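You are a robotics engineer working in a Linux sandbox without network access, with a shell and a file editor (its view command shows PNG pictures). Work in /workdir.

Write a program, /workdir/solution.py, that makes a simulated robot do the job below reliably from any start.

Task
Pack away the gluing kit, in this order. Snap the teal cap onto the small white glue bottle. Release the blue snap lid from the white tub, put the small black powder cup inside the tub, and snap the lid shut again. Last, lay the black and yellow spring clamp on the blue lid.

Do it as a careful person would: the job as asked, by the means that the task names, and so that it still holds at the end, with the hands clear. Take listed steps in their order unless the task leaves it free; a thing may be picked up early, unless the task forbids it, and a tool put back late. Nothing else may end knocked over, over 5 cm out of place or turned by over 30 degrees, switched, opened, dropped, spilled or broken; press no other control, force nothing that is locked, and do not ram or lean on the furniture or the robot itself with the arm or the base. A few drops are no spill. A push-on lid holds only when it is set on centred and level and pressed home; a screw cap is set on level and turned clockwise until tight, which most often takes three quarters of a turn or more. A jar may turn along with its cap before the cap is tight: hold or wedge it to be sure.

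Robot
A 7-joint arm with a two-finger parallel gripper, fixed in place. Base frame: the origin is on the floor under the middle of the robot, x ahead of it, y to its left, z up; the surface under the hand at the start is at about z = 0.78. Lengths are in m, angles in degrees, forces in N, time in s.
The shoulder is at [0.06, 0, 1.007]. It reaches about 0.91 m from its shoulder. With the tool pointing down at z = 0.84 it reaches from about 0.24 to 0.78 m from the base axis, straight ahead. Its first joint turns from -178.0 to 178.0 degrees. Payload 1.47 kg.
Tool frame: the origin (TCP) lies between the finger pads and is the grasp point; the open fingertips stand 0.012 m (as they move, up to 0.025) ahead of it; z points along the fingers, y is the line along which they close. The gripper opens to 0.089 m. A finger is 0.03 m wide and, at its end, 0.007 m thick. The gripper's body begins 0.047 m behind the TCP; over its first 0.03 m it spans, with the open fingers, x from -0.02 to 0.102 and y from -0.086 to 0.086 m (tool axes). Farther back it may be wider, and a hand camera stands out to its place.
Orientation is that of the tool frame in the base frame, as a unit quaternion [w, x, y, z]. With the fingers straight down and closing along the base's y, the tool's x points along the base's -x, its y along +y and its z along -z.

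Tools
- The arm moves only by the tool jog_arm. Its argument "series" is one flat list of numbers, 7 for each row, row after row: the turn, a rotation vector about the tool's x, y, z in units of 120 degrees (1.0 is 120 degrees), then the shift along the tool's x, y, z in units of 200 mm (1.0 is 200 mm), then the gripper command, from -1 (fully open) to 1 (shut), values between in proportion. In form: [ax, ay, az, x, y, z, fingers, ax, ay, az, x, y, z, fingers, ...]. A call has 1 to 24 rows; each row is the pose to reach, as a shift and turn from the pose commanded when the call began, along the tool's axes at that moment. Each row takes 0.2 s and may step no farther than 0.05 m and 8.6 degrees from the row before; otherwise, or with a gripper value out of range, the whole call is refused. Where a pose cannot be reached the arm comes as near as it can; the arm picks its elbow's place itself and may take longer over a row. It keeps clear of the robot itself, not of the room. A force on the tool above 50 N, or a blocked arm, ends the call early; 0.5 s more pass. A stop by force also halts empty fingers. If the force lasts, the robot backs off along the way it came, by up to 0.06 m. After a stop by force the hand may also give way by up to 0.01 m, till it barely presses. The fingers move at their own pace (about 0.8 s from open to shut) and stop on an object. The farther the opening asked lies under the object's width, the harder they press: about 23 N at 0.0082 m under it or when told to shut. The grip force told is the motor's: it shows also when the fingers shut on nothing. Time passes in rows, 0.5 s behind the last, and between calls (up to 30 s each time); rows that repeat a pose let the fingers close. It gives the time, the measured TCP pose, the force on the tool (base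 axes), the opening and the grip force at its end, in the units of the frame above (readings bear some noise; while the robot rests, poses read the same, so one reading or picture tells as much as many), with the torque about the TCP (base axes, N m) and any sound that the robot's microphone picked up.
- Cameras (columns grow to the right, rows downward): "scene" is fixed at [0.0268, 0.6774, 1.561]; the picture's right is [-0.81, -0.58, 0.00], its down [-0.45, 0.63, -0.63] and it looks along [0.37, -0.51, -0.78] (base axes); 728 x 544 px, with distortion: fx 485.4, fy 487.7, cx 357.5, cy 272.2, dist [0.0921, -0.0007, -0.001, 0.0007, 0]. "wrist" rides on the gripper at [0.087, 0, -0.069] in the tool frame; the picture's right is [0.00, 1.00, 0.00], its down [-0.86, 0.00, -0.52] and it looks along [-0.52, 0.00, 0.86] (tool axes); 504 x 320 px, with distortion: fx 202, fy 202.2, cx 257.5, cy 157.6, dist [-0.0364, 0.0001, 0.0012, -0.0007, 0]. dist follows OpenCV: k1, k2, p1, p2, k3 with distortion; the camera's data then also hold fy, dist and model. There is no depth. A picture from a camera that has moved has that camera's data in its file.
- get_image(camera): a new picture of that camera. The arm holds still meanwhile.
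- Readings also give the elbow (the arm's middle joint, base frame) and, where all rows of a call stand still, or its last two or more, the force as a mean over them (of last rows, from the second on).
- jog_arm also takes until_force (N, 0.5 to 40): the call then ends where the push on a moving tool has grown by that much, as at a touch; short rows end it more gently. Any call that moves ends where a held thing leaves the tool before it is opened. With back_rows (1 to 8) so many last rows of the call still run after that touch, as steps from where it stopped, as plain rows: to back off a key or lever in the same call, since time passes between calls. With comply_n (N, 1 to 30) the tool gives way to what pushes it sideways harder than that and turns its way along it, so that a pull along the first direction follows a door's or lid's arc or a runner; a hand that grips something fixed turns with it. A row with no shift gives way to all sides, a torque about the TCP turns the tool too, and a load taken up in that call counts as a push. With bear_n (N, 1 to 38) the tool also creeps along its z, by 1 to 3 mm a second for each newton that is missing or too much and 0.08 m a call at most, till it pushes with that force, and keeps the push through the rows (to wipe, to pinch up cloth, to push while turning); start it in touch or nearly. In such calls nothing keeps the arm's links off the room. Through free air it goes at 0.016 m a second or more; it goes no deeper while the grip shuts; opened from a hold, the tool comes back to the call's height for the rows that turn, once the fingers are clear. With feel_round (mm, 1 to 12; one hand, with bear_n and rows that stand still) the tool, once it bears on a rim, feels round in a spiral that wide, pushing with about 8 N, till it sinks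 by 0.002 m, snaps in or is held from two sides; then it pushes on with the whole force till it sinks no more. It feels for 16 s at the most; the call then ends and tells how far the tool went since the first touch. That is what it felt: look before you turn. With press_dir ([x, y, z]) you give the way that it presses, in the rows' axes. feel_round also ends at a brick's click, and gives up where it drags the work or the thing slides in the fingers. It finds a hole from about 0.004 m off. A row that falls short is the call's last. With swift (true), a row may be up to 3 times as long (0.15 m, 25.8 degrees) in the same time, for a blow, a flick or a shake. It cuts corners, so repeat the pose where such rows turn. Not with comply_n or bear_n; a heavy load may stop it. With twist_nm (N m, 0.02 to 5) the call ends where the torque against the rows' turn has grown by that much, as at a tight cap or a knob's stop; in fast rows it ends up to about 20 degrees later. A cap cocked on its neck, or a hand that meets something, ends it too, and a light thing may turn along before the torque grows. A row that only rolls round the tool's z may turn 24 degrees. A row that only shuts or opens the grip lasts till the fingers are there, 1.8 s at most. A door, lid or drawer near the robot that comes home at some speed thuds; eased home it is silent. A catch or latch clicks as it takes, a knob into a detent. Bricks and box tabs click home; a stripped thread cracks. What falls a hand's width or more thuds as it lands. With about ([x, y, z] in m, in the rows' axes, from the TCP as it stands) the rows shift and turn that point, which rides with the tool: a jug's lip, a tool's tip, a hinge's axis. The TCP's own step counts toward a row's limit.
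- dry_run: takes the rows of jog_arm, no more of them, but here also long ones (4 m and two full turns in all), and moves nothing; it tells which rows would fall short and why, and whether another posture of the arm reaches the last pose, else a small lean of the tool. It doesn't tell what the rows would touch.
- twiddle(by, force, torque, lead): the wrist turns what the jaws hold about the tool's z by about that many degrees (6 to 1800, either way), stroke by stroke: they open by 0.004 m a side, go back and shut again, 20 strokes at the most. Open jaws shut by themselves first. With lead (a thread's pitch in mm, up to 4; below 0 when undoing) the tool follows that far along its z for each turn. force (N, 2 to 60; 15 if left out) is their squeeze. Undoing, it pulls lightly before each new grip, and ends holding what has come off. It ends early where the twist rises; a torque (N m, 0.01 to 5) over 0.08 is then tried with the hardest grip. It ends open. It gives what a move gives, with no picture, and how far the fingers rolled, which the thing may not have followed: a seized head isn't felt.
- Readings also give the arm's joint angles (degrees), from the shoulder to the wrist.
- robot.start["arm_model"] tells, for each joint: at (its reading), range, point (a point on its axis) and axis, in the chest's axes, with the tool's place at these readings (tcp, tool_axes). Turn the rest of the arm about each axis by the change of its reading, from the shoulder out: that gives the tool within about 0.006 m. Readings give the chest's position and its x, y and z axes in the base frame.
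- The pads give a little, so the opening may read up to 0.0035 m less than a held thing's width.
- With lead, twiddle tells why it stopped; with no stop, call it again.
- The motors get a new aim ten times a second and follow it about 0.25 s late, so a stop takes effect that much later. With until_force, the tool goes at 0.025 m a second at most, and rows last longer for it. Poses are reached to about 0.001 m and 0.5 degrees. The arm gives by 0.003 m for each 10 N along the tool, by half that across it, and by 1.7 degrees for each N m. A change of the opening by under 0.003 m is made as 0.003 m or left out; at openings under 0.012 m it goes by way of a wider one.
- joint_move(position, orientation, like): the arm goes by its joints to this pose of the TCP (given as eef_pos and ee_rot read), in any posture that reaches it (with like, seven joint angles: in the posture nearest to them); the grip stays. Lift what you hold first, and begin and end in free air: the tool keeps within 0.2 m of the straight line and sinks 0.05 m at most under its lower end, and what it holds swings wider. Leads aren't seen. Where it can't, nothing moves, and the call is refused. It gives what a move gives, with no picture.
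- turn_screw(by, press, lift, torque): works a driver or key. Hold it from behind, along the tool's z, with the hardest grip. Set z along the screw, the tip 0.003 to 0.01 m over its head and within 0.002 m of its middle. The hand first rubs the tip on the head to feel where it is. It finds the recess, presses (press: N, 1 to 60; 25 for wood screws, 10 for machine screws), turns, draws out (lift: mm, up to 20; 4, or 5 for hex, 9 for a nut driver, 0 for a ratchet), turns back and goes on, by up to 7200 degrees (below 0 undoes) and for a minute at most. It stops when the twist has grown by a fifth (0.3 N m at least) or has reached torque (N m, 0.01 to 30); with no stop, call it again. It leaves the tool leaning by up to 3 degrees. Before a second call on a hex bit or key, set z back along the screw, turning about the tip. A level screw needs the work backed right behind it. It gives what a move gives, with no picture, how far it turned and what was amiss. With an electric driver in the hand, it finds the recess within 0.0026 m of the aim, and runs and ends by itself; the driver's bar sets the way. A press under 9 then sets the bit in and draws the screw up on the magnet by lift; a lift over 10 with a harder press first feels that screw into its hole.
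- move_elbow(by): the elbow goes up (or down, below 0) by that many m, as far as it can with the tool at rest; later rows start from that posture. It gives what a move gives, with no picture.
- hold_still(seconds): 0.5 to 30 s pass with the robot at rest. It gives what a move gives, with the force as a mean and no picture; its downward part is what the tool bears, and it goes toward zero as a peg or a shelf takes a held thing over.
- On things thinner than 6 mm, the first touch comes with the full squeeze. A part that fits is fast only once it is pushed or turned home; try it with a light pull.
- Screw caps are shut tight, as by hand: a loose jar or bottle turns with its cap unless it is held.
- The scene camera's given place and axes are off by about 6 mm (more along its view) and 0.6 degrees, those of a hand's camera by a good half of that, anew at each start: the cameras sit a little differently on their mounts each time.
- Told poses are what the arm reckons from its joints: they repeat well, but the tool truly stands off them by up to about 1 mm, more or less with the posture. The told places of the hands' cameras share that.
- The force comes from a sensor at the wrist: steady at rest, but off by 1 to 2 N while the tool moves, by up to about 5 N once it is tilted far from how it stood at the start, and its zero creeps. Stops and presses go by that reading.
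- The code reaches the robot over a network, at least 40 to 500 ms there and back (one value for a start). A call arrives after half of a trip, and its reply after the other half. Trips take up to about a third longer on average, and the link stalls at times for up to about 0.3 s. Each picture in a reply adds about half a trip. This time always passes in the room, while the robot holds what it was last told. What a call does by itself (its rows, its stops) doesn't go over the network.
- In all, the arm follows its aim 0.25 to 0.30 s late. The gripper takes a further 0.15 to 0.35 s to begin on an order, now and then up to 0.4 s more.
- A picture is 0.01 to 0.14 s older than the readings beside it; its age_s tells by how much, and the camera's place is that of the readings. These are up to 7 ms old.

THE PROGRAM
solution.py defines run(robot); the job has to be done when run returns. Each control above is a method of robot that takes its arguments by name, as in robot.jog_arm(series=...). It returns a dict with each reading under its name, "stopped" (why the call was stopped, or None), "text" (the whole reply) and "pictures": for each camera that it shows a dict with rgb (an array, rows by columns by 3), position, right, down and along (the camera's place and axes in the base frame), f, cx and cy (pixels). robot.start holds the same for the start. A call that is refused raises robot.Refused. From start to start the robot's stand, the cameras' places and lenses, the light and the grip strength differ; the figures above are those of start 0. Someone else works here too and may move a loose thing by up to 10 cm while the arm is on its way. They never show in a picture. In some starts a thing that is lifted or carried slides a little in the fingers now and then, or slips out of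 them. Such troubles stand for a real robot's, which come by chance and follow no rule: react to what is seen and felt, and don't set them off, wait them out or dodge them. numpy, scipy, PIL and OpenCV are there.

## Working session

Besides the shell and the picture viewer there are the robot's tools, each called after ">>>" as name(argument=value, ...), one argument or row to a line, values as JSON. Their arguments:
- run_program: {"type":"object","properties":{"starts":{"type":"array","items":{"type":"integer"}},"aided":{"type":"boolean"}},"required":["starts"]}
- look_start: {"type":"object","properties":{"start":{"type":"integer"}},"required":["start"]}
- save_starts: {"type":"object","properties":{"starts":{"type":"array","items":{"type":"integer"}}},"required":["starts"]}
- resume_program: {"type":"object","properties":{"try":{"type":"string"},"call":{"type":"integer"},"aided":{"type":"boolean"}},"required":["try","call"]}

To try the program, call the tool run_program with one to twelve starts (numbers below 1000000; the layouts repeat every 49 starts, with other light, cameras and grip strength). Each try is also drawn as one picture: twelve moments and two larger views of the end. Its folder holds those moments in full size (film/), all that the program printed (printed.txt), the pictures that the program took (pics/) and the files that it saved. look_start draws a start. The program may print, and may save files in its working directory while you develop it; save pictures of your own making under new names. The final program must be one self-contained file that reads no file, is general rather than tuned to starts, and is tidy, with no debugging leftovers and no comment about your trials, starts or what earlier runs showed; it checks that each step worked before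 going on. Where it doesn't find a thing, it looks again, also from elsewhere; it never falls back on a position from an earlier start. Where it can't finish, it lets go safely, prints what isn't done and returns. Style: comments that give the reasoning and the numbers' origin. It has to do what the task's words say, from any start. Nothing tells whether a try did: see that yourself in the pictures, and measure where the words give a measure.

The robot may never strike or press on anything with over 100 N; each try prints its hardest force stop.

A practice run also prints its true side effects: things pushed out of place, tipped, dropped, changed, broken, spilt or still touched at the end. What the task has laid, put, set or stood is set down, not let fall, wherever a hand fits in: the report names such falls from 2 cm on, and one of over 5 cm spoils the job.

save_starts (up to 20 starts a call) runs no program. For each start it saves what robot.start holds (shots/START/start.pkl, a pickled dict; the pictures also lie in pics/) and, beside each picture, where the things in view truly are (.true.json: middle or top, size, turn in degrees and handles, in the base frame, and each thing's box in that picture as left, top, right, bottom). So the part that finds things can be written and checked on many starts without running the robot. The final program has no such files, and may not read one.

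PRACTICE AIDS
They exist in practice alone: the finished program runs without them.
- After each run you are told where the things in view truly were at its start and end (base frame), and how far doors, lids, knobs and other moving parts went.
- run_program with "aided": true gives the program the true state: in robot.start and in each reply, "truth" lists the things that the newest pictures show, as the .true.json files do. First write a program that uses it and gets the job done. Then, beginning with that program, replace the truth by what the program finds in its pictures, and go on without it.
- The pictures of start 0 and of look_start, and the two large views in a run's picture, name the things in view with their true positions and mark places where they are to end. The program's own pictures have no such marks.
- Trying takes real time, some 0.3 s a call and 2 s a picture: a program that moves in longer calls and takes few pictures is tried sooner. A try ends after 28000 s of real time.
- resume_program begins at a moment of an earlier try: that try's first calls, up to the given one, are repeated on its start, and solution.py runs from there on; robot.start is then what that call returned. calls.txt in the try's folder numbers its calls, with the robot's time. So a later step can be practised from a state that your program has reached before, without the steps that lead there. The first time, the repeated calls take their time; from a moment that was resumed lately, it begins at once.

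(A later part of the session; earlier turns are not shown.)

View /workdir/runs/099_start742617/film.png

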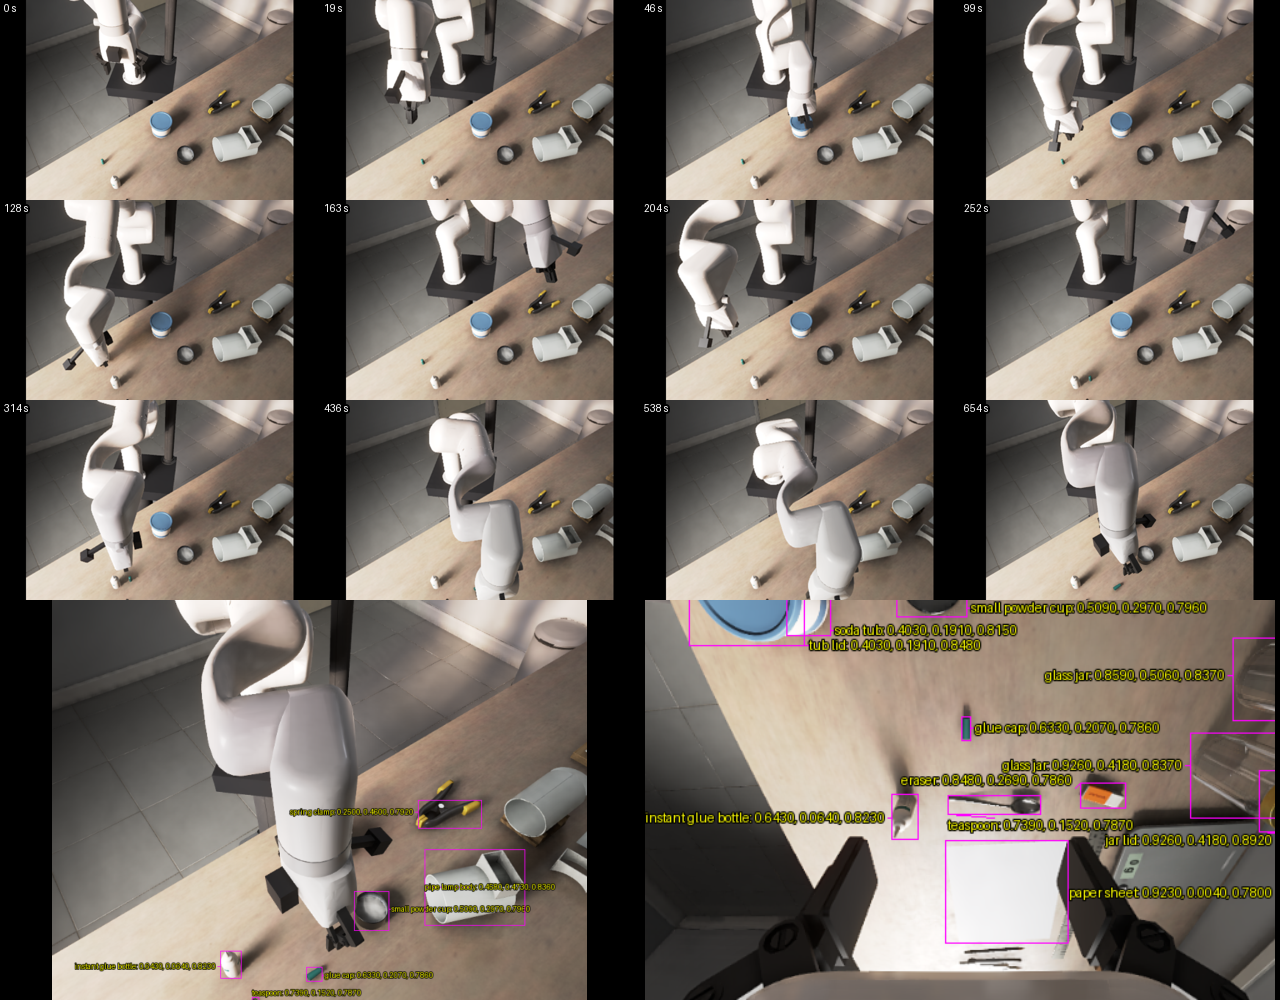

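```bash
cd /workdir && sed -n 430,860p solution.py
```

```text
            share = ((ends[side] - way) / lengths[side])[:, None]
            points = corners[side] * share + np.roll(corners, -1, 0)[side] * (1 - share)
            outside = np.ones(len(points), bool)
            for other in rims:
                if other is not rim:
                    outside &= (self.project(posed(points, pose)) @ other[2].T - other[3]).max(1) > 0.5
            found.append(np.hstack([points, (points + part.mean(0)) / 2, normals[side]])[outside])
        return np.hsplit(np.vstack(found), [3, 6])

    def likeness(self, thing, pose, shifts):
        """For each shift of the pose: the share of the outline that has an edge along it, the
        share of the inside that has the thing's colour, and the share that is in sight."""
        if np.any(np.abs(self.project(pose[:3]) - self.middle) > self.middle + 60):
            return np.zeros((3, len(shifts)))
        points, inner, normals = self.outline(thing.parts, pose, 60)
        pixels = self.project(posed(points, pose) + shifts[:, None])
        seen = sample(self.open, pixels)
        doubled = np.stack([normals[:, 0] ** 2 - normals[:, 1] ** 2, 2 * normals[:, 0] * normals[:, 1]], 1)
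        edged = (sample(self.edge, pixels) * doubled).sum(2)
        tinted = 1
        if thing.colour:
            tinted = sample(self.colour[thing.colour], self.project(posed(inner, pose) + shifts[:, None]))
        return np.array([edged * seen, tinted * seen, seen]).mean(2)

    def confirms(self, thing, pose, steady):
        """Whether a thing's outline is there, and fits no better anywhere within 20 mm. Colour
        is left out, since glare may take it from one side. Of a thing that was twice found at one
        place less is asked: a shadow's edge may fit better, or what is held may cover it."""
        shifts = np.mgrid[-13:14, -13:14, :1].reshape(3, -1).T * 0.0015
        edged, _, seen = self.likeness(thing, pose, np.vstack([STILL, shifts]))
        fit = edged / (seen + 0.15)
        if seen[0] < 0.1:
            return steady
        return edged[0] > 0.25 * seen[0] and (steady or fit[0] > 0.75 * fit.max())

    def edges(self, thing, pose, reach):
        """Outline points, their normals, and the edges found within reach (pixels) of them."""
        points, _, normals = self.outline(thing.parts, pose, 90)
        pixels = self.project(posed(points, pose))
        steps = np.arange(-reach - 1, reach + 1.1, 0.5)
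        lines = pixels[:, None] + steps[:, None] * normals[:, None]
        colours = sample(self.rgb, lines)
        slope = thing.contrast(colours[:, :-2] - colours[:, 2:]) * (sample(self.open, lines[:, 1:-1]) > 0.5)
        before, peak, after = slope[:, :-2], slope[:, 1:-1], slope[:, 2:]
        strength = np.where((peak >= before) & (peak > after) & (before * after > 0) & (peak > 3), peak, 0)
        if thing.colour:        # with its colour on the outer side too, it is only where a shaded flank begins
            strength *= sample(self.colour[thing.colour], lines[:, 2:-2] + 2 * normals[:, None]) < 0.7
        # A faint edge close by beats a strong one farther off. A parabola gives the exact place.
        best = np.arange(len(points)), np.argmax(np.sqrt(strength) * np.exp(-0.5 * (steps[2:-2] / reach) ** 2), 1)
        bend = np.maximum((2 * peak - before - after)[best], 1e-3)
        offset = steps[best[1] + 2] + 0.25 * (after - before)[best] / bend
        good = (strength[best] > 0) & (sample(self.open, pixels[None])[0] > 0.5)
        return points[good], normals[good], (pixels + offset[:, None] * normals)[good]


def scores(views, thing, pose, shifts=STILL[None]):
    """How well all views together bear a pose out, from 0 to 1. What is barely in sight counts
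    for little, and a good third of the inside has to show the thing's colour."""
    edged, tinted, seen = sum(view.likeness(thing, pose, shifts) for view in views)
    return edged / (seen + 0.15) * ramp(tinted / (seen + 1e-6), 0.05, 0.35)


def refine(views, thing, pose, slack, mount_slack=(0,) * 6, reaches=(4, 3, 2)):
    """Move a pose until its outline lies on the edges. slack says by how much each of its six
    numbers may be off; with mount_slack the camera's mount is corrected along with it."""
    mount = views[0].mount
    spread = np.array([*slack, *mount_slack])
    free = spread > 0
    prior = np.array([*pose, *mount])
    state, values = prior.copy(), np.zeros(free.sum())

    def cost(values, matches, noise):
        state[free] = prior[free] + values * spread[free]
        mount[:] = state[6:]
        miss = np.concatenate([((view.project(posed(points, state)) - pixels) * normals).sum(1)
                               for view, (points, normals, pixels) in zip(views, matches)]) / noise
        # Cauchy's loss, so that edges of shadows and print don't pull.
        return np.concatenate([np.sign(miss) * np.sqrt(np.log1p(miss ** 2)), values * 1.5])

    for reach in reaches:
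        matches = [view.edges(thing, state, reach) for view in views]
        values = least_squares(cost, values, args=(matches, reach / 4), ftol=1e-4).x
        cost(values, matches, 1)
    return state[:6]


def sweep(views, thing, pose, radius):
    """Slide a pose over its level in steps of 1.5 pixels; the best (score, pose) of each patch."""
    step = 1.5 * min(np.linalg.norm(view.origin - pose[:3]) / view.focus[0] for view in views)
    shifts = np.mgrid[-8:8, -8:8, :1].reshape(3, -1).T * step
    patches = np.mgrid[-30:31, -30:31, :1].reshape(3, -1).T * step * 16
    found = []
    for patch in patches[np.linalg.norm(patches, axis=1) < radius + 8 * step]:
        there = pose + [*patch, 0, 0, 0]
        score = scores(views, thing, there, shifts)
        found.append((score.max(), there + [*shifts[score.argmax()], 0, 0, 0]))
    return found


def nudged(views, thing, pose):
    """The best (score, pose) within 6 mm of a guess."""
    shifts = np.mgrid[-3:4, -3:4, :1].reshape(3, -1).T * 0.002
    score = scores(views, thing, pose, shifts)
    return score.max(), pose + [*shifts[score.argmax()], 0, 0, 0]


def clamp_guesses(views, z):
    """Poses of the clamp on a level, from pairs of yellow spots that lie as two of its parts do."""
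    marks = [part.mean(0) for part in CLAMP.parts]
    found = []
    for view in views:
        for a, b in permutations(view.on_level(view.spots("yellow", 8), z + 0.015), 2):
            for mark_a, mark_b in ((marks[0], marks[1]), (marks[0], marks[2]), (marks[1], marks[2])):
                if abs(apart(a, b) - apart(mark_a, mark_b)) < 0.012:
                    pose = upright(STILL, bearing(b - a) - bearing(mark_b - mark_a))
                    pose[:3] = at((a + b) / 2 - posed((mark_a + mark_b) / 2, pose), z)
                    found.append(nudged(views, CLAMP, pose))
    return found


def lying_cap_guesses(views, near, radius):
    """Poses of the cap on its side, its axis 5.5 mm up, from the shape of each teal patch. Edges
    alone may take to its shadow, and hardly tell the mouth from the top, which is 2 mm narrower."""
    found = []
    for spot in np.vstack([view.on_level(view.spots("teal", 4), near[2] + 0.0055) for view in views]):
        grid = spot + np.mgrid[-45:46, -45:46, :1].reshape(3, -1).T * 0.0005
        teal, seen = sum(sample(np.dstack([view.colour["teal"] * view.open, view.open]), view.project(grid)).T
                         for view in views)
        patch = grid[teal > 0.5 * seen]
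        if len(patch) > 400 and apart(spot, near) < radius:         # a third of the cap's 280 square mm
            middle = patch.mean(0)
            axis = np.linalg.svd(patch - middle, full_matrices=False)[2][0]
            along = (patch - middle) @ axis
            axis *= -1 if along[np.abs(np.abs(along) - 0.0075) < 0.003].sum() > 0 else 1      # toward the top
            pose = np.array([*(middle - axis * 0.013), *heading(bearing(axis) + 90) * np.radians(92)])
            found.append((scores(views, CAP, pose)[0], pose))
    return found


def tilted_lid_guesses(views, table):
    """Poses around the largest blue spot of each view: askew on the tub's rim, where one side
    stands a skirt's depth higher, or with one edge on the table."""
    leaning = [(tilt, LID_RADIUS * np.sin(np.radians(tilt)) + 0.003) for tilt in (12, 25, 40, 52, 64, 76)]
    found = []
    for view in views:
        for tilt, height in [(10, LID_TOP), *leaning]:
            for middle in view.on_level(view.spots("blue", 1), table + height):
                for yaw in range(0, 360, 20):
                    pose = np.array([*STILL, *heading(yaw) * np.radians(tilt)])
                    pose[:3] = middle - posed([0, 0, 0.005], pose)
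                    found.append(nudged(views, LID, pose))
    return found


def best_fit(views, thing, guesses):
    """Refine the most promising guesses; the best (score, pose), or (0, None)."""
    best = sorted(guesses, key=lambda guess: -guess[0])[:5]
    poses = [refine(views, thing, pose, thing.slack) for score, pose in best if score > 0.1]
    return max(((scores(views, thing, pose)[0], pose) for pose in poses), key=lambda fit: fit[0], default=(0, None))


def search(views, thing, near, radius):
    """The best (score, pose) of a thing around a place on the table, in each way it may rest."""
    if thing is CLAMP:
        guesses = [guess for level in thing.levels for guess in clamp_guesses(views, near[2] + level)]
        return best_fit(views, thing, guesses)
    few = views[::2] if len(views) > 2 else views
    guesses = [guess for level in thing.levels for guess in sweep(few, thing, upright(near + UP * level), radius)]
    fit = best_fit(views, thing, guesses)
    if thing is CAP and fit[0] < 0.6:       # it may lie on its side
        fit = max(fit, best_fit(views, thing, lying_cap_guesses(views, near, radius)), key=lambda fit: fit[0])
    if thing is LID and fit[0] < 0.7:       # it may have fallen askew; so free a fit gets 0.55 by chance
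        tilted = best_fit(views, thing, tilted_lid_guesses(few, near[2]))
        fit = tilted if tilted[0] > max(fit[0], 0.6) else fit
    return fit


def relief(views, table):
    """Points in space on the sharp edges of a row of overlapping views. For each height in turn
    the neighbours are laid over a view; an edge is at the height where both of them match it."""
    greys = [np.log(view.rgb.mean(2) + 10) for view in views]
    details = [grey - cv2.GaussianBlur(grey, (0, 0), 3) for grey in greys]
    heights = table + np.arange(-0.04, 0.2, 0.004)
    square = np.float32([[150, 60], [350, 60], [350, 200], [150, 200]])
    points = []
    for i, view in list(enumerate(views))[1:-1]:
        rows, columns = np.nonzero(np.linalg.norm(view.edge, axis=2) * cv2.erode(view.open, np.ones((9, 9))) > 0.7)
        misfit = np.zeros((len(heights), len(rows)))
        for level, z in enumerate(heights):
            for j in (i - 1, i + 1):
                warp = cv2.getPerspectiveTransform(np.float32(views[j].project(view.on_level(square, z))), square)
                laid = cv2.warpPerspective(details[j] * views[j].open, warp, view.open.shape[::-1])
                differ, total = (cv2.blur(image, (9, 9))[rows, columns] for image in
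                                 (np.abs(details[i] - laid), np.abs(details[i]) + np.abs(laid)))
                misfit[level] += differ / (total + 1e-3) / 2        # 0 if alike, about 0.7 by chance
        best = misfit.argmin(0)
        rival = np.where(np.abs(heights[:, None] - heights[best]) > 0.015, misfit, 1).min(0)
        sure = (misfit.min(0) < np.minimum(0.35, 0.75 * rival)) & (best > 0) & (best < len(heights) - 1)
        points.append(view.on_level(np.stack([columns, rows], 1)[sure], heights[best[sure]]))
    points = np.vstack(points)
    crowded = cKDTree(points).query_ball_point(points, 0.012, return_length=True) > 12      # lone points are mismatches
    return np.unique((points[crowded] / 0.006).round(), axis=0) * 0.006


# ----------------------------------------------------------------------------------- the job

# How a thing is held: the opening that the fingers come and go with, the opening that holds it,
# and the TCP's height above the table while it is carried, which just clears where it goes to.
Hold = namedtuple("Hold", "loose firm carry")
BY_SIDES = Hold(0.04, 0, 0.135)             # the cap
BY_CHORD = Hold(WIDE, 0.083, 0.11)          # the lid, 1 mm wider than the hand opens; gently, lest it shoot out
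FROM_INSIDE = Hold(0.022, 0.036, 0.128)     # the cup, which leaves no room for fingers beside it in the tub
BY_BOTH_ARMS = Hold(0.075, 0, 0.125)        # the clamp, 58 mm across
BY_ONE_ARM = Hold(0.034, 0, 0.125)          # the clamp, where it lies close to something; 16 mm across

SHUT_TIP = 0.0242       # how far the shut fingertips stand below the TCP
LOOK_HEIGHT = 0.16      # the TCP above the table for a close look
ROOMY = 0.02            # more room than this around the hand is of no further use
TRIES = 12


class Job:
    """A stance is the hand's (place, yaw, pitch)."""

    def __init__(self, robot):
        self.robot, self.arm = robot, Arm(robot)
        self.mount = np.zeros(6)
        self.table = ROUGH_TABLE
        self.middle = azimuth(self.arm.p)       # of the work, seen from the shoulder
        self.poses = {}                         # where each thing was last seen or put
        self.views = {}                         # the close views in which it was last measured
        self.lost = []                          # things that have to be searched for anew
        self.marks = np.zeros((0, 3))           # points on the edges of all other things
        self.ground = None                      # the outline around the places where the kit stood
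        self.held = None
        self.hold = None                        # how it is held
        self.seat = None                        # its pose in the tool frame
        self.home = None                        # the stance in which it is put back after a setback
        self.way_out = None                     # while the hand is at a thing: (opening, place) to leave with
        self.tries = 0                          # failed tries of the present step
        self.regrips = 0                        # failed grips on the lid

    def raised(self, thing):
        """Whether a thing rests on another rather than on the table."""
        return self.poses[thing][2] > self.table + 0.05

    def kit_points(self, *but):
        clouds = [posed(thing.cloud, pose) for thing, pose in self.poses.items() if thing not in but]
        return np.vstack([np.zeros((0, 3)), *clouds])

    # Looking

    def look(self):
        arm = self.arm
        view = View(self.robot.get_image(camera="wrist")["pictures"]["wrist"], self.mount)
        for block in hand_blocks(arm.width):    # until it is calibrated, the camera may be 12 pixels off
            view.hide(arm.p + block @ arm.axes.T, 2 if self.mount.any() else 12)
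        if self.held:
            self.check_grip(view)
        return view

    def check_grip(self, view):
        """Make sure that the thing is still held, follow it if it slides, and mask it out."""
        arm, thing = self.arm, self.held
        if thing is not CUP and not arm.pinching():
            raise Slip(f"the {thing.name} is no longer in the fingers")
        pose = reframed(self.seat, arm.axes, arm.p)
        slides = [STILL] + [way * far for way in (heading(arm.yaw), -UP) for far in (0.004, 0.008)]
        slack = 0.003, 0.003, 0.002, 0.04, 0.04, 0
        fits = [refine([view], thing, pose + [*slide, 0, 0, 0], slack) for slide in slides]
        score, fit = max(((scores([view], thing, fit)[0], fit) for fit in fits), key=lambda fit: fit[0])
        if thing is CUP and score < 0.2:                        # an empty hand scores under 0.1
            raise Setback("the powder cup is not to be seen on the fingers")
        if score > scores([view], thing, pose)[0] + 0.2:        # a slide of 4 mm costs about 0.4
            pose, self.seat = fit, arm.in_hand(fit)
        for part in thing.body:
            view.hide(posed(part, pose), 4)

    def survey(self, aside=0):
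        """Seven overlapping views straight down, along an arc around the shoulder: over the work,
        or so many degrees to one side of it and coming back toward it."""
        turns = self.middle + aside + np.arange(39, -40, -13) * (-1 if aside < 0 else 1)
        self.go_round(turns[0])
        self.arm.opening, views = 0, []                 # shut fingers hide the least
        for i, turn in enumerate(turns):
            self.arm.move(at(SHOULDER, self.table + 0.3) + heading(turn) * (0.44, 0.5)[i % 2], turn + 180, -31)
            views.append(self.look())
        return views

    def spot(self, views, thing, near, radius):
        """Search some views for a thing and note its pose; tells whether it is there."""
        score, pose = search(views, thing, at(near, self.table), radius)
        if score < thing.least:
            return False
        if thing is LID and TUB in self.poses and pose[2] < self.table + 0.03 and apart(pose, self.poses[TUB]) < 0.06:
            return False        # in bluish light the open tub can pass for a lid that lies where it stands
        self.poses[thing] = pose
        return True

    def find(self, views=None):
        """Search for the lost things around the middle of the work, then to both sides of it."""
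        for aside in (0, 70, -70):
            if self.lost:
                with suppress(Setback, self.robot.Refused):     # a side that can't be reached is left out
                    views = views if views and not aside else self.survey(aside)
                    near = at(SHOULDER, 0) + heading(self.middle + aside) * 0.47
                    self.lost = [thing for thing in self.lost if not self.spot(views, thing, near, 0.5)]
        if self.lost:
            raise Setback(f"the {self.lost[0].name} is nowhere to be seen")

    def mark_others(self, views):
        marks = relief(views, self.table)
        self.marks = marks[cKDTree(self.kit_points()[:, :2]).query(marks[:, :2])[0] > 0.015]

    def look_round(self):
        """Take stock of the table anew, since something may have been moved into the way."""
        views = self.survey()
        for thing, pose in list(self.poses.items()):
            if scores(views, thing, pose)[0] < thing.least:
                self.spot(views, thing, pose, 0.13)
        self.mark_others(views)
        self.find(views)

    def locate(self, thing):
        """Measure a thing's pose in two close views. If it isn't near where it was (others move
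        things by up to 0.1 m), look from higher up and from other sides. With something in the
        hand, the views lie farther apart to see past it."""
        height, ahead, aside = (0.135, 0, 0.08) if self.held else (LOOK_HEIGHT, 0.04, 0.04)
        for rise, turn in ((0, 0), (0.1, 0), (0.1, 110), (0.1, -110), (0, 60)):
            for _ in range(3):
                last = at(self.poses[thing], self.table)
                yaw = azimuth(last) + 180 + turn
                views = self.views[thing] = []
                for side in sorted((-aside, aside), key=lambda side: side * heading(yaw + 90) @ (last - self.arm.p)):
                    self.travel(last + UP * (height + rise) + heading(yaw) * ahead + heading(yaw + 90) * side, yaw, 0)
                    views.append(self.look())
                if not self.spot(views, thing, last, 0.13 + rise):
                    break
                if apart(self.poses[thing], last) < 0.025 and not rise:
                    return
                rise = 0
        self.lost.append(thing)
        raise Setback(f"the {thing.name} is not where it was")

    def cap_on_head(self):
        """A cap that fell may stand on its head, with nearly the same outline. Against the table
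        around it, its dark hollow then reads about 0.15 in green, where its top would read 0.75."""
        def green(view, radius):
            ring = np.array([heading(turn) * radius + UP * 0.0275 for turn in range(0, 360, 20)])
            return np.median(sample(view.rgb[..., 1], view.project(self.poses[CAP][:3] + ring)))

        self.locate(CAP)
        if self.raised(CAP) or tilt_of(self.poses[CAP]) > 60:
            return False
        return np.mean([green(view, 0.0015) / green(view, 0.02) for view in self.views[CAP]]) < 0.4

    def cup_in_tub(self):
        """The tub's floor is dark either way, but the black cup also hides the lower part of the
        far wall. Against the top of that wall it reads about 0.15 with the cup and 0.7 without."""
        def brightness(view, z):
            tub = self.poses[TUB][:3]
            far = bearing(tub - view.camera()[1])
            arc = np.array([tub + heading(far + turn) * 0.038 + UP * z for turn in range(-40, 41, 5)])
            return np.median(sample(view.rgb, view.project(arc)))

        self.locate(TUB)
        return np.mean([brightness(view, 0.026) / brightness(view, 0.06) for view in self.views[TUB]]) < 0.38

    def clamp_on_lid(self):
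        self.locate(CLAMP)
        return self.raised(CLAMP) and apart(self.poses[CLAMP], self.poses[LID]) < 0.015

    # Getting about

    def standing_marks(self):
        return self.marks[self.marks[:, 2] > self.table + 0.012]        # lower ones are flat things and shadows

    def obstacles(self, *but):
        """All that stands on the table, filled in down to it."""
        tops = np.vstack([self.standing_marks(), self.kit_points(self.held, *but)])
        return cKDTree(np.vstack([tops - UP * drop for drop in np.arange(0, 0.15, 0.015)]))

    def room(self, obstacles, stances):
        """The least gap that the hand and what it holds leave to the obstacles."""
        balls = hand_balls(self.arm.opening)
        if self.held:
            balls = np.vstack([balls, np.pad(posed(self.held.cloud, self.seat), ((0, 0), (0, 1)))])
        centres = np.array([p + balls[:, :3] @ attitude(yaw, pitch).T for p, yaw, pitch in stances])
        return min(ROOMY, (obstacles.query(centres, distance_upper_bound=0.1)[0] - balls[:, 3]).min())

    def travel(self, p, yaw, pitch):
        """Go up as far as the things on the way call for, across, and down under guard."""
        arm, obstacles = self.arm, self.obstacles()
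        course, z = arm.course(p, yaw, pitch, 0.015), max(arm.p[2], p[2])
        while z < self.table + 0.3 and self.room(obstacles, [(at(row, z), *row[3:5]) for row in course]) < 0.012:
            z += 0.01
        step = 0.025 if self.held else 0.04
        arm.rise(z, step=step)
        arm.move(drawn_in(at(p, z)), yaw, pitch, step)
        if z > p[2] + 0.002:
            arm.slide(p, yaw, pitch, force=6, step=0.01)

    def go_round(self, goal):
        """Swing to an azimuth in the plain posture; high up, since the joints' way may sag by
        50 mm, and in stages, since it has to keep near the straight line."""
        def high(turn):
            return at(SHOULDER, self.table + 0.32) + heading(turn) * 0.44

        arm, start = self.arm, azimuth(self.arm.p)
        try:
            arm.rise(high(start)[2])
        except Short:                       # an arm that has wound itself up only rises nearer the shoulder
            with suppress(Short):
                arm.move(high(start))
        for turn in np.linspace(start, goal, 2 + int(abs(goal - start) / 75))[1:]:
            arm.swing(high(turn), turn + 180)

    def square_up(self):
        """Face the robot before the hand goes flat: from other yaws the wrist may flip on the way."""
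        self.travel(at(self.arm.p, self.table + LOOK_HEIGHT), azimuth(self.arm.p) + 180, 0)

    def any_yaw(self, pose):
        """Facing the robot if there is room, else turned from there; a new try begins on another
        side. The lid's rim sits well in the pads every sixteenth of a turn and badly in between,
        so the yaws keep to such steps, and all shift when the lid has sat badly."""
        yaws = np.arange(0, 360, 22.5) + (0, 11, 5, 17)[self.regrips % 4]
        return np.roll(sorted(yaws, key=lambda yaw: heading(yaw) @ heading(azimuth(pose)))[:12], -3 * (self.tries % 3))

    def uphill_yaws(self, pose):
        """A tilted thing is taken from its low side, with both fingers at one height."""
        return self.any_yaw(pose) if tilt_of(pose) < 6 else [uphill(pose) + turn for turn in (0, -8, 8)]
```

```bash
cd /workdir && sed -n 860,1294p solution.py
```

```text
        return self.any_yaw(pose) if tilt_of(pose) < 6 else [uphill(pose) + turn for turn in (0, -8, 8)]

    def flat_yaws(self, pose):
        """A flat hand has to lie across the line from the shoulder: in line with it, the offset
        link of the wrist hangs down to the table."""
        first = -1 if self.tries % 2 else 1
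        return [azimuth(pose) + 180 + side * turn for side in (first, -first) for turn in (70, 80, 60, 90, 100, 110)]

    def approach(self, thing, way, yaws=None, ignore=()):
        """Bring the hand to its work on a thing. way(pose, yaw) gives the stances to go through;
        from the first of them the thing is looked at once more. yaws(pose) gives the yaws that
        will do, the best first; the roomiest in reach is taken. What a held thing is brought to
        has been measured before it was picked up, which will do unless there was a setback."""
        arm = self.arm
        for again in range(3):
            last = self.poses[thing]
            if again or self.tries or not self.held:
                self.locate(thing)
            pose, obstacles = self.poses[thing], self.obstacles(thing, *ignore)
            choices = sorted((yaws or self.any_yaw)(pose), key=lambda yaw: -self.room(obstacles, way(pose, yaw)))
            yaw = next((yaw for yaw in choices if arm.reaches(*way(pose, yaw)[-1])), None)
            if yaw is None:
                raise Short(f"the {thing.name} is out of reach")
            self.travel(*way(pose, yaw)[0])
            view = self.look()
            pose = refine([*self.views[thing], view], thing, pose, thing.slack, reaches=(6, 3, 2))
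            if view.confirms(thing, pose, steady=again and apart(pose, last) < 0.004):
                break
        else:
            raise Setback(f"the {thing.name} doesn't stay put")
        self.poses[thing] = pose
        hover, *stances = way(pose, yaw)
        arm.move(*hover, within=0.001)
        self.way_out = arm.opening, hover[0]
        for stance in stances:
            arm.slide(*stance)

    def touch(self, z, tolerance, what):
        """Feel straight down for something that has to be met with the TCP at this height."""
        if not self.arm.feel(at(self.arm.p, z - tolerance), step=0.002) or self.arm.p[2] > z + tolerance:
            raise Setback(what + " is not at the height it should be")

    def leave(self):
        """Let go, and take the hand back the way it came and up."""
        arm, thing = self.arm, self.held
        opening, place = self.way_out
        if thing:
            self.poses[thing] = reframed(self.seat, arm.axes, arm.p)
            opening = self.hold.loose
            place = arm.p - heading(arm.yaw) * (0.014 if thing is LID else 0)       # off the chord
        self.held, self.way_out = None, (opening, place)
        if opening != arm.opening:
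            arm.grip(opening)
        if thing is LID and arm.width > WIDE + 0.0002 and self.raised(LID):
            # It is wedged in the open jaws. Pads that slide down it as they back off hold it on the rim:
            # at 3 to 1 the tub neither slides nor tips, and the lid bears 35 N when it is pressed home.
            arm.move(arm.p - UP * 0.015 - heading(arm.yaw) * 0.005, step=0.001, within=0.01, until_force=30)
        if apart(place, arm.p) > 0.004:
            with suppress(Setback):         # as far as it goes
                arm.move(at(place, arm.p[2]), step=0.007)
        arm.rise(self.table + LOOK_HEIGHT, step=0.02)
        self.way_out = None
        if thing is LID:
            arm.grip(self.hold.firm)
            if arm.pinching():              # only on the tub is there room to slide the pads off it
                self.held, self.home = LID, self.laying(self.poses[TUB], LID_SEAT + 0.004, arm.yaw)
                raise Setback("the lid has come along, wedged in the jaws")

    # Handling

    def grasp(self, thing, hold, way, yaws=None, ignore=()):
        self.hold, self.arm.opening = hold, hold.loose
        self.approach(thing, way, yaws, ignore)
        self.arm.grip(hold.firm)

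    def lift(self, thing):
        arm = self.arm
        if thing is not CUP and not arm.pinching():
            raise Setback(f"the fingers got no hold of the {thing.name}")
        self.held, self.seat, self.home = thing, arm.in_hand(self.poses[thing]), (arm.p, arm.yaw, arm.pitch)
        self.way_out = None
        arm.rise(self.table + self.hold.carry, step=0.015)
        self.look()

    def level_pitch(self):
        """The pitch at which the held thing is upright."""
        axis = axes_of(self.seat)[:, 2]
        return np.degrees(np.arctan2(-axis[0], -axis[2]))

    def laying(self, place, level, yaw, lean=0):
        """The stance that holds the held thing over a place, its underside at a level above the
        table, upright or leaning toward the camera."""
        pitch = self.level_pitch() + lean
        return at(place, self.table + level) - attitude(yaw, pitch) @ self.seat[:3], yaw, pitch

    def set_down(self, level, tolerance):
        """Lower the held thing, and let go only if it comes to rest at that level."""
        self.touch(self.laying(self.arm.p, level, self.arm.yaw)[0][2], tolerance, "the " + self.held.name)
        self.leave()

    def set_on(self, base, level, hover, tolerance, ignore=()):
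        def way(pose, yaw):
            return [self.laying(pose, level + rise, yaw) for rise in (hover, tolerance + 0.004)]

        flat = self.level_pitch() < -45
        if flat:
            self.square_up()
        self.approach(base, way, self.flat_yaws if flat else None, ignore)
        self.set_down(level, tolerance)

    def point_at(self, thing, height, ignore=()):
        """Bring the shut fingertips over a thing's middle, to a height above the table."""
        self.arm.opening = 0
        self.approach(thing, lambda pose, yaw: [(at(pose, self.table + height + SHUT_TIP), yaw, 0)], ignore=ignore)

    def tap(self, thing, top, tolerance, ignore=()):
        self.point_at(thing, top + tolerance + 0.012, ignore)
        self.touch(self.table + top + SHUT_TIP, tolerance, "the top of the " + thing.name)

    def press_home(self, thing, top, base):
        self.tap(thing, top, 0.003, [base])
        self.arm.press()
        self.leave()
        if self.arm.sound != "snap":
            raise Setback(f"the {thing.name} didn't snap on")

    def tip_cap_over(self):
        """Nudge it onto its side with the shut fingertips, 20 mm up, toward the middle of the work."""
        def way(pose, yaw):
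            return [(at(pose, self.table + height + SHUT_TIP) - heading(yaw) * back, yaw, 0)
                    for height, back in ((0.05, 0), (0.05, 0.03), (0.02, 0.03), (0.02, 0.008))]

        def yaws(pose):
            return [bearing(self.poses[TUB] - pose) + turn for turn in (0, -40, 40, -80, 80)]

        self.arm.opening = 0
        self.approach(CAP, way, yaws)
        self.leave()

    def release_lid(self):
        """Clasp the tub from the side just under the lid's rim, then raise the back of the hand:
        the fingers hold the tub down while their upper edges lever the rim up until it pops."""
        arm = self.arm

        def way(pose, yaw):
            corner = at(pose, self.table + 0.0555) - heading(yaw) * 0.004     # of the fingertips
            p = corner - attitude(yaw, -78) @ [0.015, 0, 0.0145]
            return [(p + heading(yaw) * back, yaw, -78) for back in (0.075, 0)]

        arm.opening = WIDE
        self.approach(LID, way, self.flat_yaws, ignore=[TUB])
        arm.grip(0)
        if arm.width < 0.07:                # the tub is 80 mm wide there
            raise Setback("the fingers missed the tub")
        arm.lever(0, 6)
        for stroke in range(9):
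            if arm.sound != "pop":
                arm.lever(2, max(6, 2 + 2 * stroke))
        if arm.sound != "pop":
            raise Setback("the lid didn't pop")
        arm.lever(8, 6)                     # so that the far side comes free, too
        self.leave()

    def pick_up_lid(self):
        """Come down beside the lid's middle, where it is narrower than the open hand, and push
        on until it is wedged in the jaws. At best its middle is then 23 mm from the TCP, and it
        can slide by 9 mm and still be held; where it only goes in to 26 mm, it tends to pop out."""
        def way(pose, yaw):
            z = max(pose[2] + 0.012, self.table + 0.0145)
            return [(at(pose, z + rise) - heading(yaw) * back, yaw, 0)
                    for rise, back in ((0.04, 0.04), (0, 0.04), (0, 0.023))]

        self.grasp(LID, BY_CHORD, way, self.uphill_yaws, ignore=[TUB, CUP] if self.raised(LID) else [])
        self.poses[LID] = refine([self.look()], LID, self.poses[LID], (0.004, 0.004, 0, 0, 0, 0), reaches=(8, 4, 2))
        if not self.arm.pinching() or apart(self.poses[LID], self.arm.p) > 0.0255 + 0.0004 * self.tries:
            self.regrips += 1
            raise Setback("the lid doesn't sit deep enough in the jaws")
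        self.lift(LID)

    def parking_stance(self, lean):
        """For the nearest free patch of table that the hand can come at from all sides. A table is
        convex, so a place between those where the kit stood is sure to be on it. Low marks are
        mostly shadows, so a patch that has some only counts as 10 mm tighter. A lid that leans
        gets its low edge 15 mm over the table, where that edge will be once it lies."""
        taken, marked = (cKDTree(np.vstack([self.kit_points(LID), marks])[:, :2])
                         for marks in (self.standing_marks(), self.marks))
        back, level = LID_RADIUS * (1 - np.cos(np.radians(lean))), LID_RADIUS * abs(np.sin(np.radians(lean))) + 0.015
        obstacles, choices = self.obstacles(), []
        for radius, turn in product(np.arange(0.125, 0.26, 0.025), range(0, 360, 10)):
            place = self.poses[TUB][:3] + heading(turn) * radius
            gap = min(taken.query(place[:2])[0] - LID_RADIUS, cv2.pointPolygonTest(self.ground, tuple(place[:2]), True),
                      0.65 - apart(place, SHOULDER))
            doubt = 0.01 if marked.query(place[:2])[0] < LID_RADIUS else 0
            for yaw in self.flat_yaws(place) if self.level_pitch() + lean < -45 else self.any_yaw(place)[:5]:
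                stance = self.laying(place - heading(yaw) * back, level, yaw, lean)
                if gap > 0 and (room := self.room(obstacles, [stance])) > 0:
                    choices.append((min(gap, room) - doubt, stance))
        for _, (p, yaw, pitch) in sorted(choices, key=lambda choice: -choice[0]):
            if all(self.arm.reaches(p + heading(yaw) * ahead, yaw, pitch) for ahead in {0, 3 * back}):
                return p, yaw, pitch
        raise Setback("there is no room to put the lid down")

    def park_lid(self):
        self.travel(*self.parking_stance(0))
        self.way_out = self.arm.opening, self.arm.p
        self.set_down(0, 0.007)

    def pick_up_leaning_lid(self):
        """From above, until the fingertips are 8 mm short of its middle, as in the usual grip."""
        def way(pose, yaw):
            tilt = np.radians(tilt_of(pose))
            slope = heading(uphill(pose)) * np.cos(tilt) + UP * np.sin(tilt)
            p = posed([0, 0, 0.005], pose) + slope * (0.008 + 0.005 / np.tan(tilt)) + UP * tip_length(WIDE)
            return [(p + slope * back + UP * rise, yaw, 0) for rise, back in ((0.03, 0.02), (0, 0.02), (0, 0))]

        self.grasp(LID, BY_CHORD, way, self.uphill_yaws, ignore=[TUB])
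        self.lift(LID)

    def tip_lid_over(self, pitch):
        """Stand the held lid on its edge and draw the hand along. The edge stays where it is, so the
        lid turns between the pads until it is sure to sink onto the side that the hand goes to."""
        arm = self.arm
        if pitch:
            self.square_up()
        self.travel(*self.parking_stance(pitch - self.level_pitch()))
        arm.feel(arm.p - UP * 0.02, step=0.002)
        ahead = heading(arm.yaw)
        self.poses[LID] = upright(at(arm.p + ahead * 0.03, self.table))
        self.held, self.way_out = None, (WIDE, arm.p + ahead * 0.06)
        with suppress(Slip):
            arm.bear_down([(STILL, ahead * 0.002 * row) for row in range(20)], 5)
        for _ in range(5):                  # it may stick between the open pads; a squeeze works it loose
            arm.grip(WIDE)
            arm.move(arm.p + ahead * 0.012)
            arm.grip(0)
            if not arm.pinching():
                break
        self.leave()

    def right_lid(self):
        """A lid that fell may lean on something or lie on its back. See to it that it lies on the
        tub, or flat on the table with its top up. On its back it is hollow, which a touch tells."""
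        self.locate(LID)
        if self.raised(LID):
            return
        if tilt_of(self.poses[LID]) > 30:
            self.pick_up_leaning_lid()
            self.tip_lid_over(0)
        elif tilt_of(self.poses[LID]) > 6:
            self.pick_up_lid()
            self.park_lid()
        for _ in range(3):
            self.point_at(LID, 0.025)
            top_up = self.arm.feel(at(self.arm.p, self.table + 0.006 + SHUT_TIP), step=0.002)
            self.leave()
            if top_up:
                return
            self.pick_up_lid()
            self.tip_lid_over(-80)
        raise Setback("the lid lies on its back")

    # The steps. Each can be begun anew from wherever a setback has left things.

    def find_kit(self):
        """Find the lid, feel the table's height on it, calibrate the camera on its rim, and
        then find the other things and whatever else is in the way."""
        arm = self.arm
        self.mount[:], self.table, self.poses = 0, ROUGH_TABLE, {}
        scene = View(self.robot.get_image(camera="scene")["pictures"]["scene"], np.zeros(6))
        if not self.tries and self.spot([scene], LID, at(SHOULDER, 0) + heading(self.middle) * 0.4, 0.6):
            self.middle = azimuth(self.poses[LID])
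        views = self.survey()
        self.lost = [LID]
        self.find(views)
        if abs(azimuth(self.poses[LID]) - self.middle) > 20:
            self.middle = azimuth(self.poses[LID])
            views = self.survey()
        self.marks = relief(views, self.table)

        self.tap(LID, LID_TOP, 0.02)
        self.table = arm.p[2] - SHUT_TIP - LID_TOP
        self.leave()
        lid, close = upright(at(self.poses[LID], self.table + LID_SEAT)), []
        for turn, height, side in ((60, 0.13, 0.03), (140, 0.18, 0.03), (220, 0.13, -0.03), (300, 0.18, -0.03)):
            yaw = azimuth(lid) + turn
            self.travel(at(lid, self.table + height) + heading(yaw) * 0.045 + heading(yaw + 90) * side, yaw, 0)
            close.append(self.look())
        # The mount is off by some 4 mm and 0.35 degrees. The far views join in once it is roughly known.
        slack = (0.01, 0.01, 0, 0, 0, 0), (0.004, 0.004, 0.004, 0.006, 0.006, 0.006)
        lid = refine(close, LID, lid, *slack, reaches=(16, 8, 4))
        lid = refine(close + views, LID, lid, *slack)
        if min(view.likeness(LID, lid, STILL[None])[0, 0] for view in close) < 0.3:
            raise Setback("the views of the lid don't agree")

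        self.poses = {LID: lid, TUB: upright(at(lid, self.table))}
        self.lost = [CAP, BOTTLE, CUP, CLAMP]
        self.find(views)
        self.mark_others(views)
        self.ground = cv2.convexHull(np.float32(self.kit_points()[:, :2]))

    def cap_bottle(self):
        """Take the cap by its upper half; if it lies, across its middle with the top toward the
        camera, so that raising the camera stands it up."""
        def way(pose, yaw):
            p = at(posed([0, 0, 0.018], pose), pose[2] + (0.038 if tilt_of(pose) < 60 else 0.02))
            return [(p + UP * rise, yaw, 0) for rise in (0.037, 0)]

        def yaws(pose):
            return self.any_yaw(pose) if tilt_of(pose) < 60 else [uphill(pose)]

        if self.arm.sound != "snap":
            if self.tries and self.cap_on_head():
                self.tip_cap_over()
                if self.cap_on_head():
                    raise Setback("the teal cap stands on its head")
            self.locate(BOTTLE)
            self.grasp(CAP, BY_SIDES, way, yaws, ignore=[BOTTLE] if self.raised(CAP) else [])
            self.lift(CAP)
            self.set_on(BOTTLE, CAP_SEAT, hover=0.027, tolerance=0.004)
            self.press_home(CAP, CAP_TOP, BOTTLE)

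    def open_tub(self):
        if self.tries:
            self.right_lid()
            if not self.raised(LID):
                return
        if self.arm.sound != "pop":
            self.release_lid()
        self.pick_up_lid()
        self.poses[TUB] = upright(at(self.poses[LID], self.table))
        self.park_lid()

    def stow_cup(self):
        def way(pose, yaw):     # the fingertips go 11 mm into the cup and stay above the powder
            return [(at(pose, self.table + z), yaw, 0) for z in (0.09, 0.0445)]

        if self.cup_in_tub() and self.tries:
            return
        self.grasp(CUP, FROM_INSIDE, way)
        self.lift(CUP)
        self.set_on(TUB, TUB_FLOOR, hover=0.072, tolerance=0.004)
        if not self.cup_in_tub():
            raise Setback("the powder cup is not in the tub")

    def shut_tub(self):
        """The lid has only 1 mm of play over the rim. So its near edge is dipped 3 mm behind the
        rim and pushed forward, which draws the light tub into line. The push goes on while the far
        edge comes down, so that all of the play is on that side."""
        def way(pose, yaw):
            return [self.laying(pose[:3] + heading(yaw) * ahead, level, yaw, lean) for ahead, level, lean in
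                    ((-0.004, 0.085, 8), (-0.004, 0.0725, 8), (0.001, 0.0725, 8), (0.005, 0.0665, 0))]

        if self.arm.sound != "snap":
            if self.tries:
                self.right_lid()
            self.pick_up_lid()
            self.approach(TUB, way, ignore=[CUP])
            self.set_down(LID_SEAT + LID_LOOSE, 0.003)
            self.press_home(LID, LID_TOP + LID_LOOSE, TUB)

    def lay_clamp(self):
        """Take the clamp across its arms, 20 mm ahead of its middle, where they are parallel. If
        that fails twice, take one arm behind the pivot, where each is splayed by 13 degrees."""
        hold, splays = (BY_BOTH_ARMS, [0]) if self.tries % 4 < 2 else (BY_ONE_ARM, [-13, 13])

        def yaws(pose):
            along = [bearing(axes_of(pose)[:, 0]) + splay + back for splay in splays for back in (0, 180)]
            return sorted(along, key=lambda yaw: heading(yaw) @ heading(azimuth(pose)))

        def way(pose, yaw):
            x, y, _ = heading(yaw) @ axes_of(pose)
            spot = (0.02, 0) if hold is BY_BOTH_ARMS else (-0.027, -0.027 * np.sign(x * y))
            return [(posed([*spot, z], pose), yaw, 0) for z in (0.075, 0.026)]

        self.grasp(CLAMP, hold, way, yaws, ignore=[LID, TUB, CUP] if self.raised(CLAMP) else [])
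        self.lift(CLAMP)
        self.set_on(LID, LID_TOP, hover=0.02, tolerance=0.01, ignore=[TUB, CUP])
        if not self.clamp_on_lid():
            raise Setback("the spring clamp doesn't lie on the lid")

    def withdraw(self):
        self.arm.opening = WIDE
        self.arm.rise(self.table + 0.25, pitch=0)

    # Setbacks

    def clear_hand(self):
        """Put back what is still held, and get away from the things."""
        arm = self.arm
        if self.held:
            p, yaw, pitch = self.home
            arm.rise(self.table + self.hold.carry, step=0.015)
            if not arm.reaches(p, yaw, pitch):          # then to the same place, as the hand is turned now
                p, yaw = p + (attitude(yaw, pitch) - attitude(arm.yaw, pitch)) @ self.seat[:3], arm.yaw
            self.travel(p + UP * 0.025, yaw, pitch)
            arm.feel(p - UP * 0.008)
            self.way_out = arm.opening, p
        if self.way_out:
            self.leave()

    def attempt(self, step):
        """Try a step until it works; tells whether it did."""
        fell_short = False
        for self.tries in range(TRIES):
            try:
                with suppress(Short):
                    self.clear_hand()
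                if fell_short or self.held or self.way_out:     # the arm may have wound itself up
                    self.go_round(azimuth(self.arm.p))
                    self.clear_hand()
                if step not in (self.find_kit, self.withdraw) and (self.lost or self.tries % 3 == 2):
                    self.look_round()
                step()
                return True
            except (Setback, self.robot.Refused) as setback:
                print("Setback:", setback)
                fell_short = isinstance(setback, Short)
                if isinstance(setback, Slip) and self.held:
                    self.poses[self.held] = upright(at(reframed(self.seat, self.arm.axes, self.arm.p), self.table))
                    self.held, self.way_out = None, (self.arm.opening, self.arm.p)
        return False


def run(robot):
    job = Job(robot)
    steps = [(job.find_kit, "find the kit"),
             (job.cap_bottle, "snap the cap onto the bottle"),
             (job.open_tub, "release the lid and take it off"),
             (job.stow_cup, "put the powder cup into the tub"),
             (job.shut_tub, "snap the lid shut"),
             (job.lay_clamp, "lay the clamp on the lid")]
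    while steps and job.attempt(steps[0][0]):
        steps.pop(0)
    job.attempt(job.withdraw)
    print("Not done: " + "; ".join(what for _, what in steps) if steps else "The gluing kit is packed away.")
```

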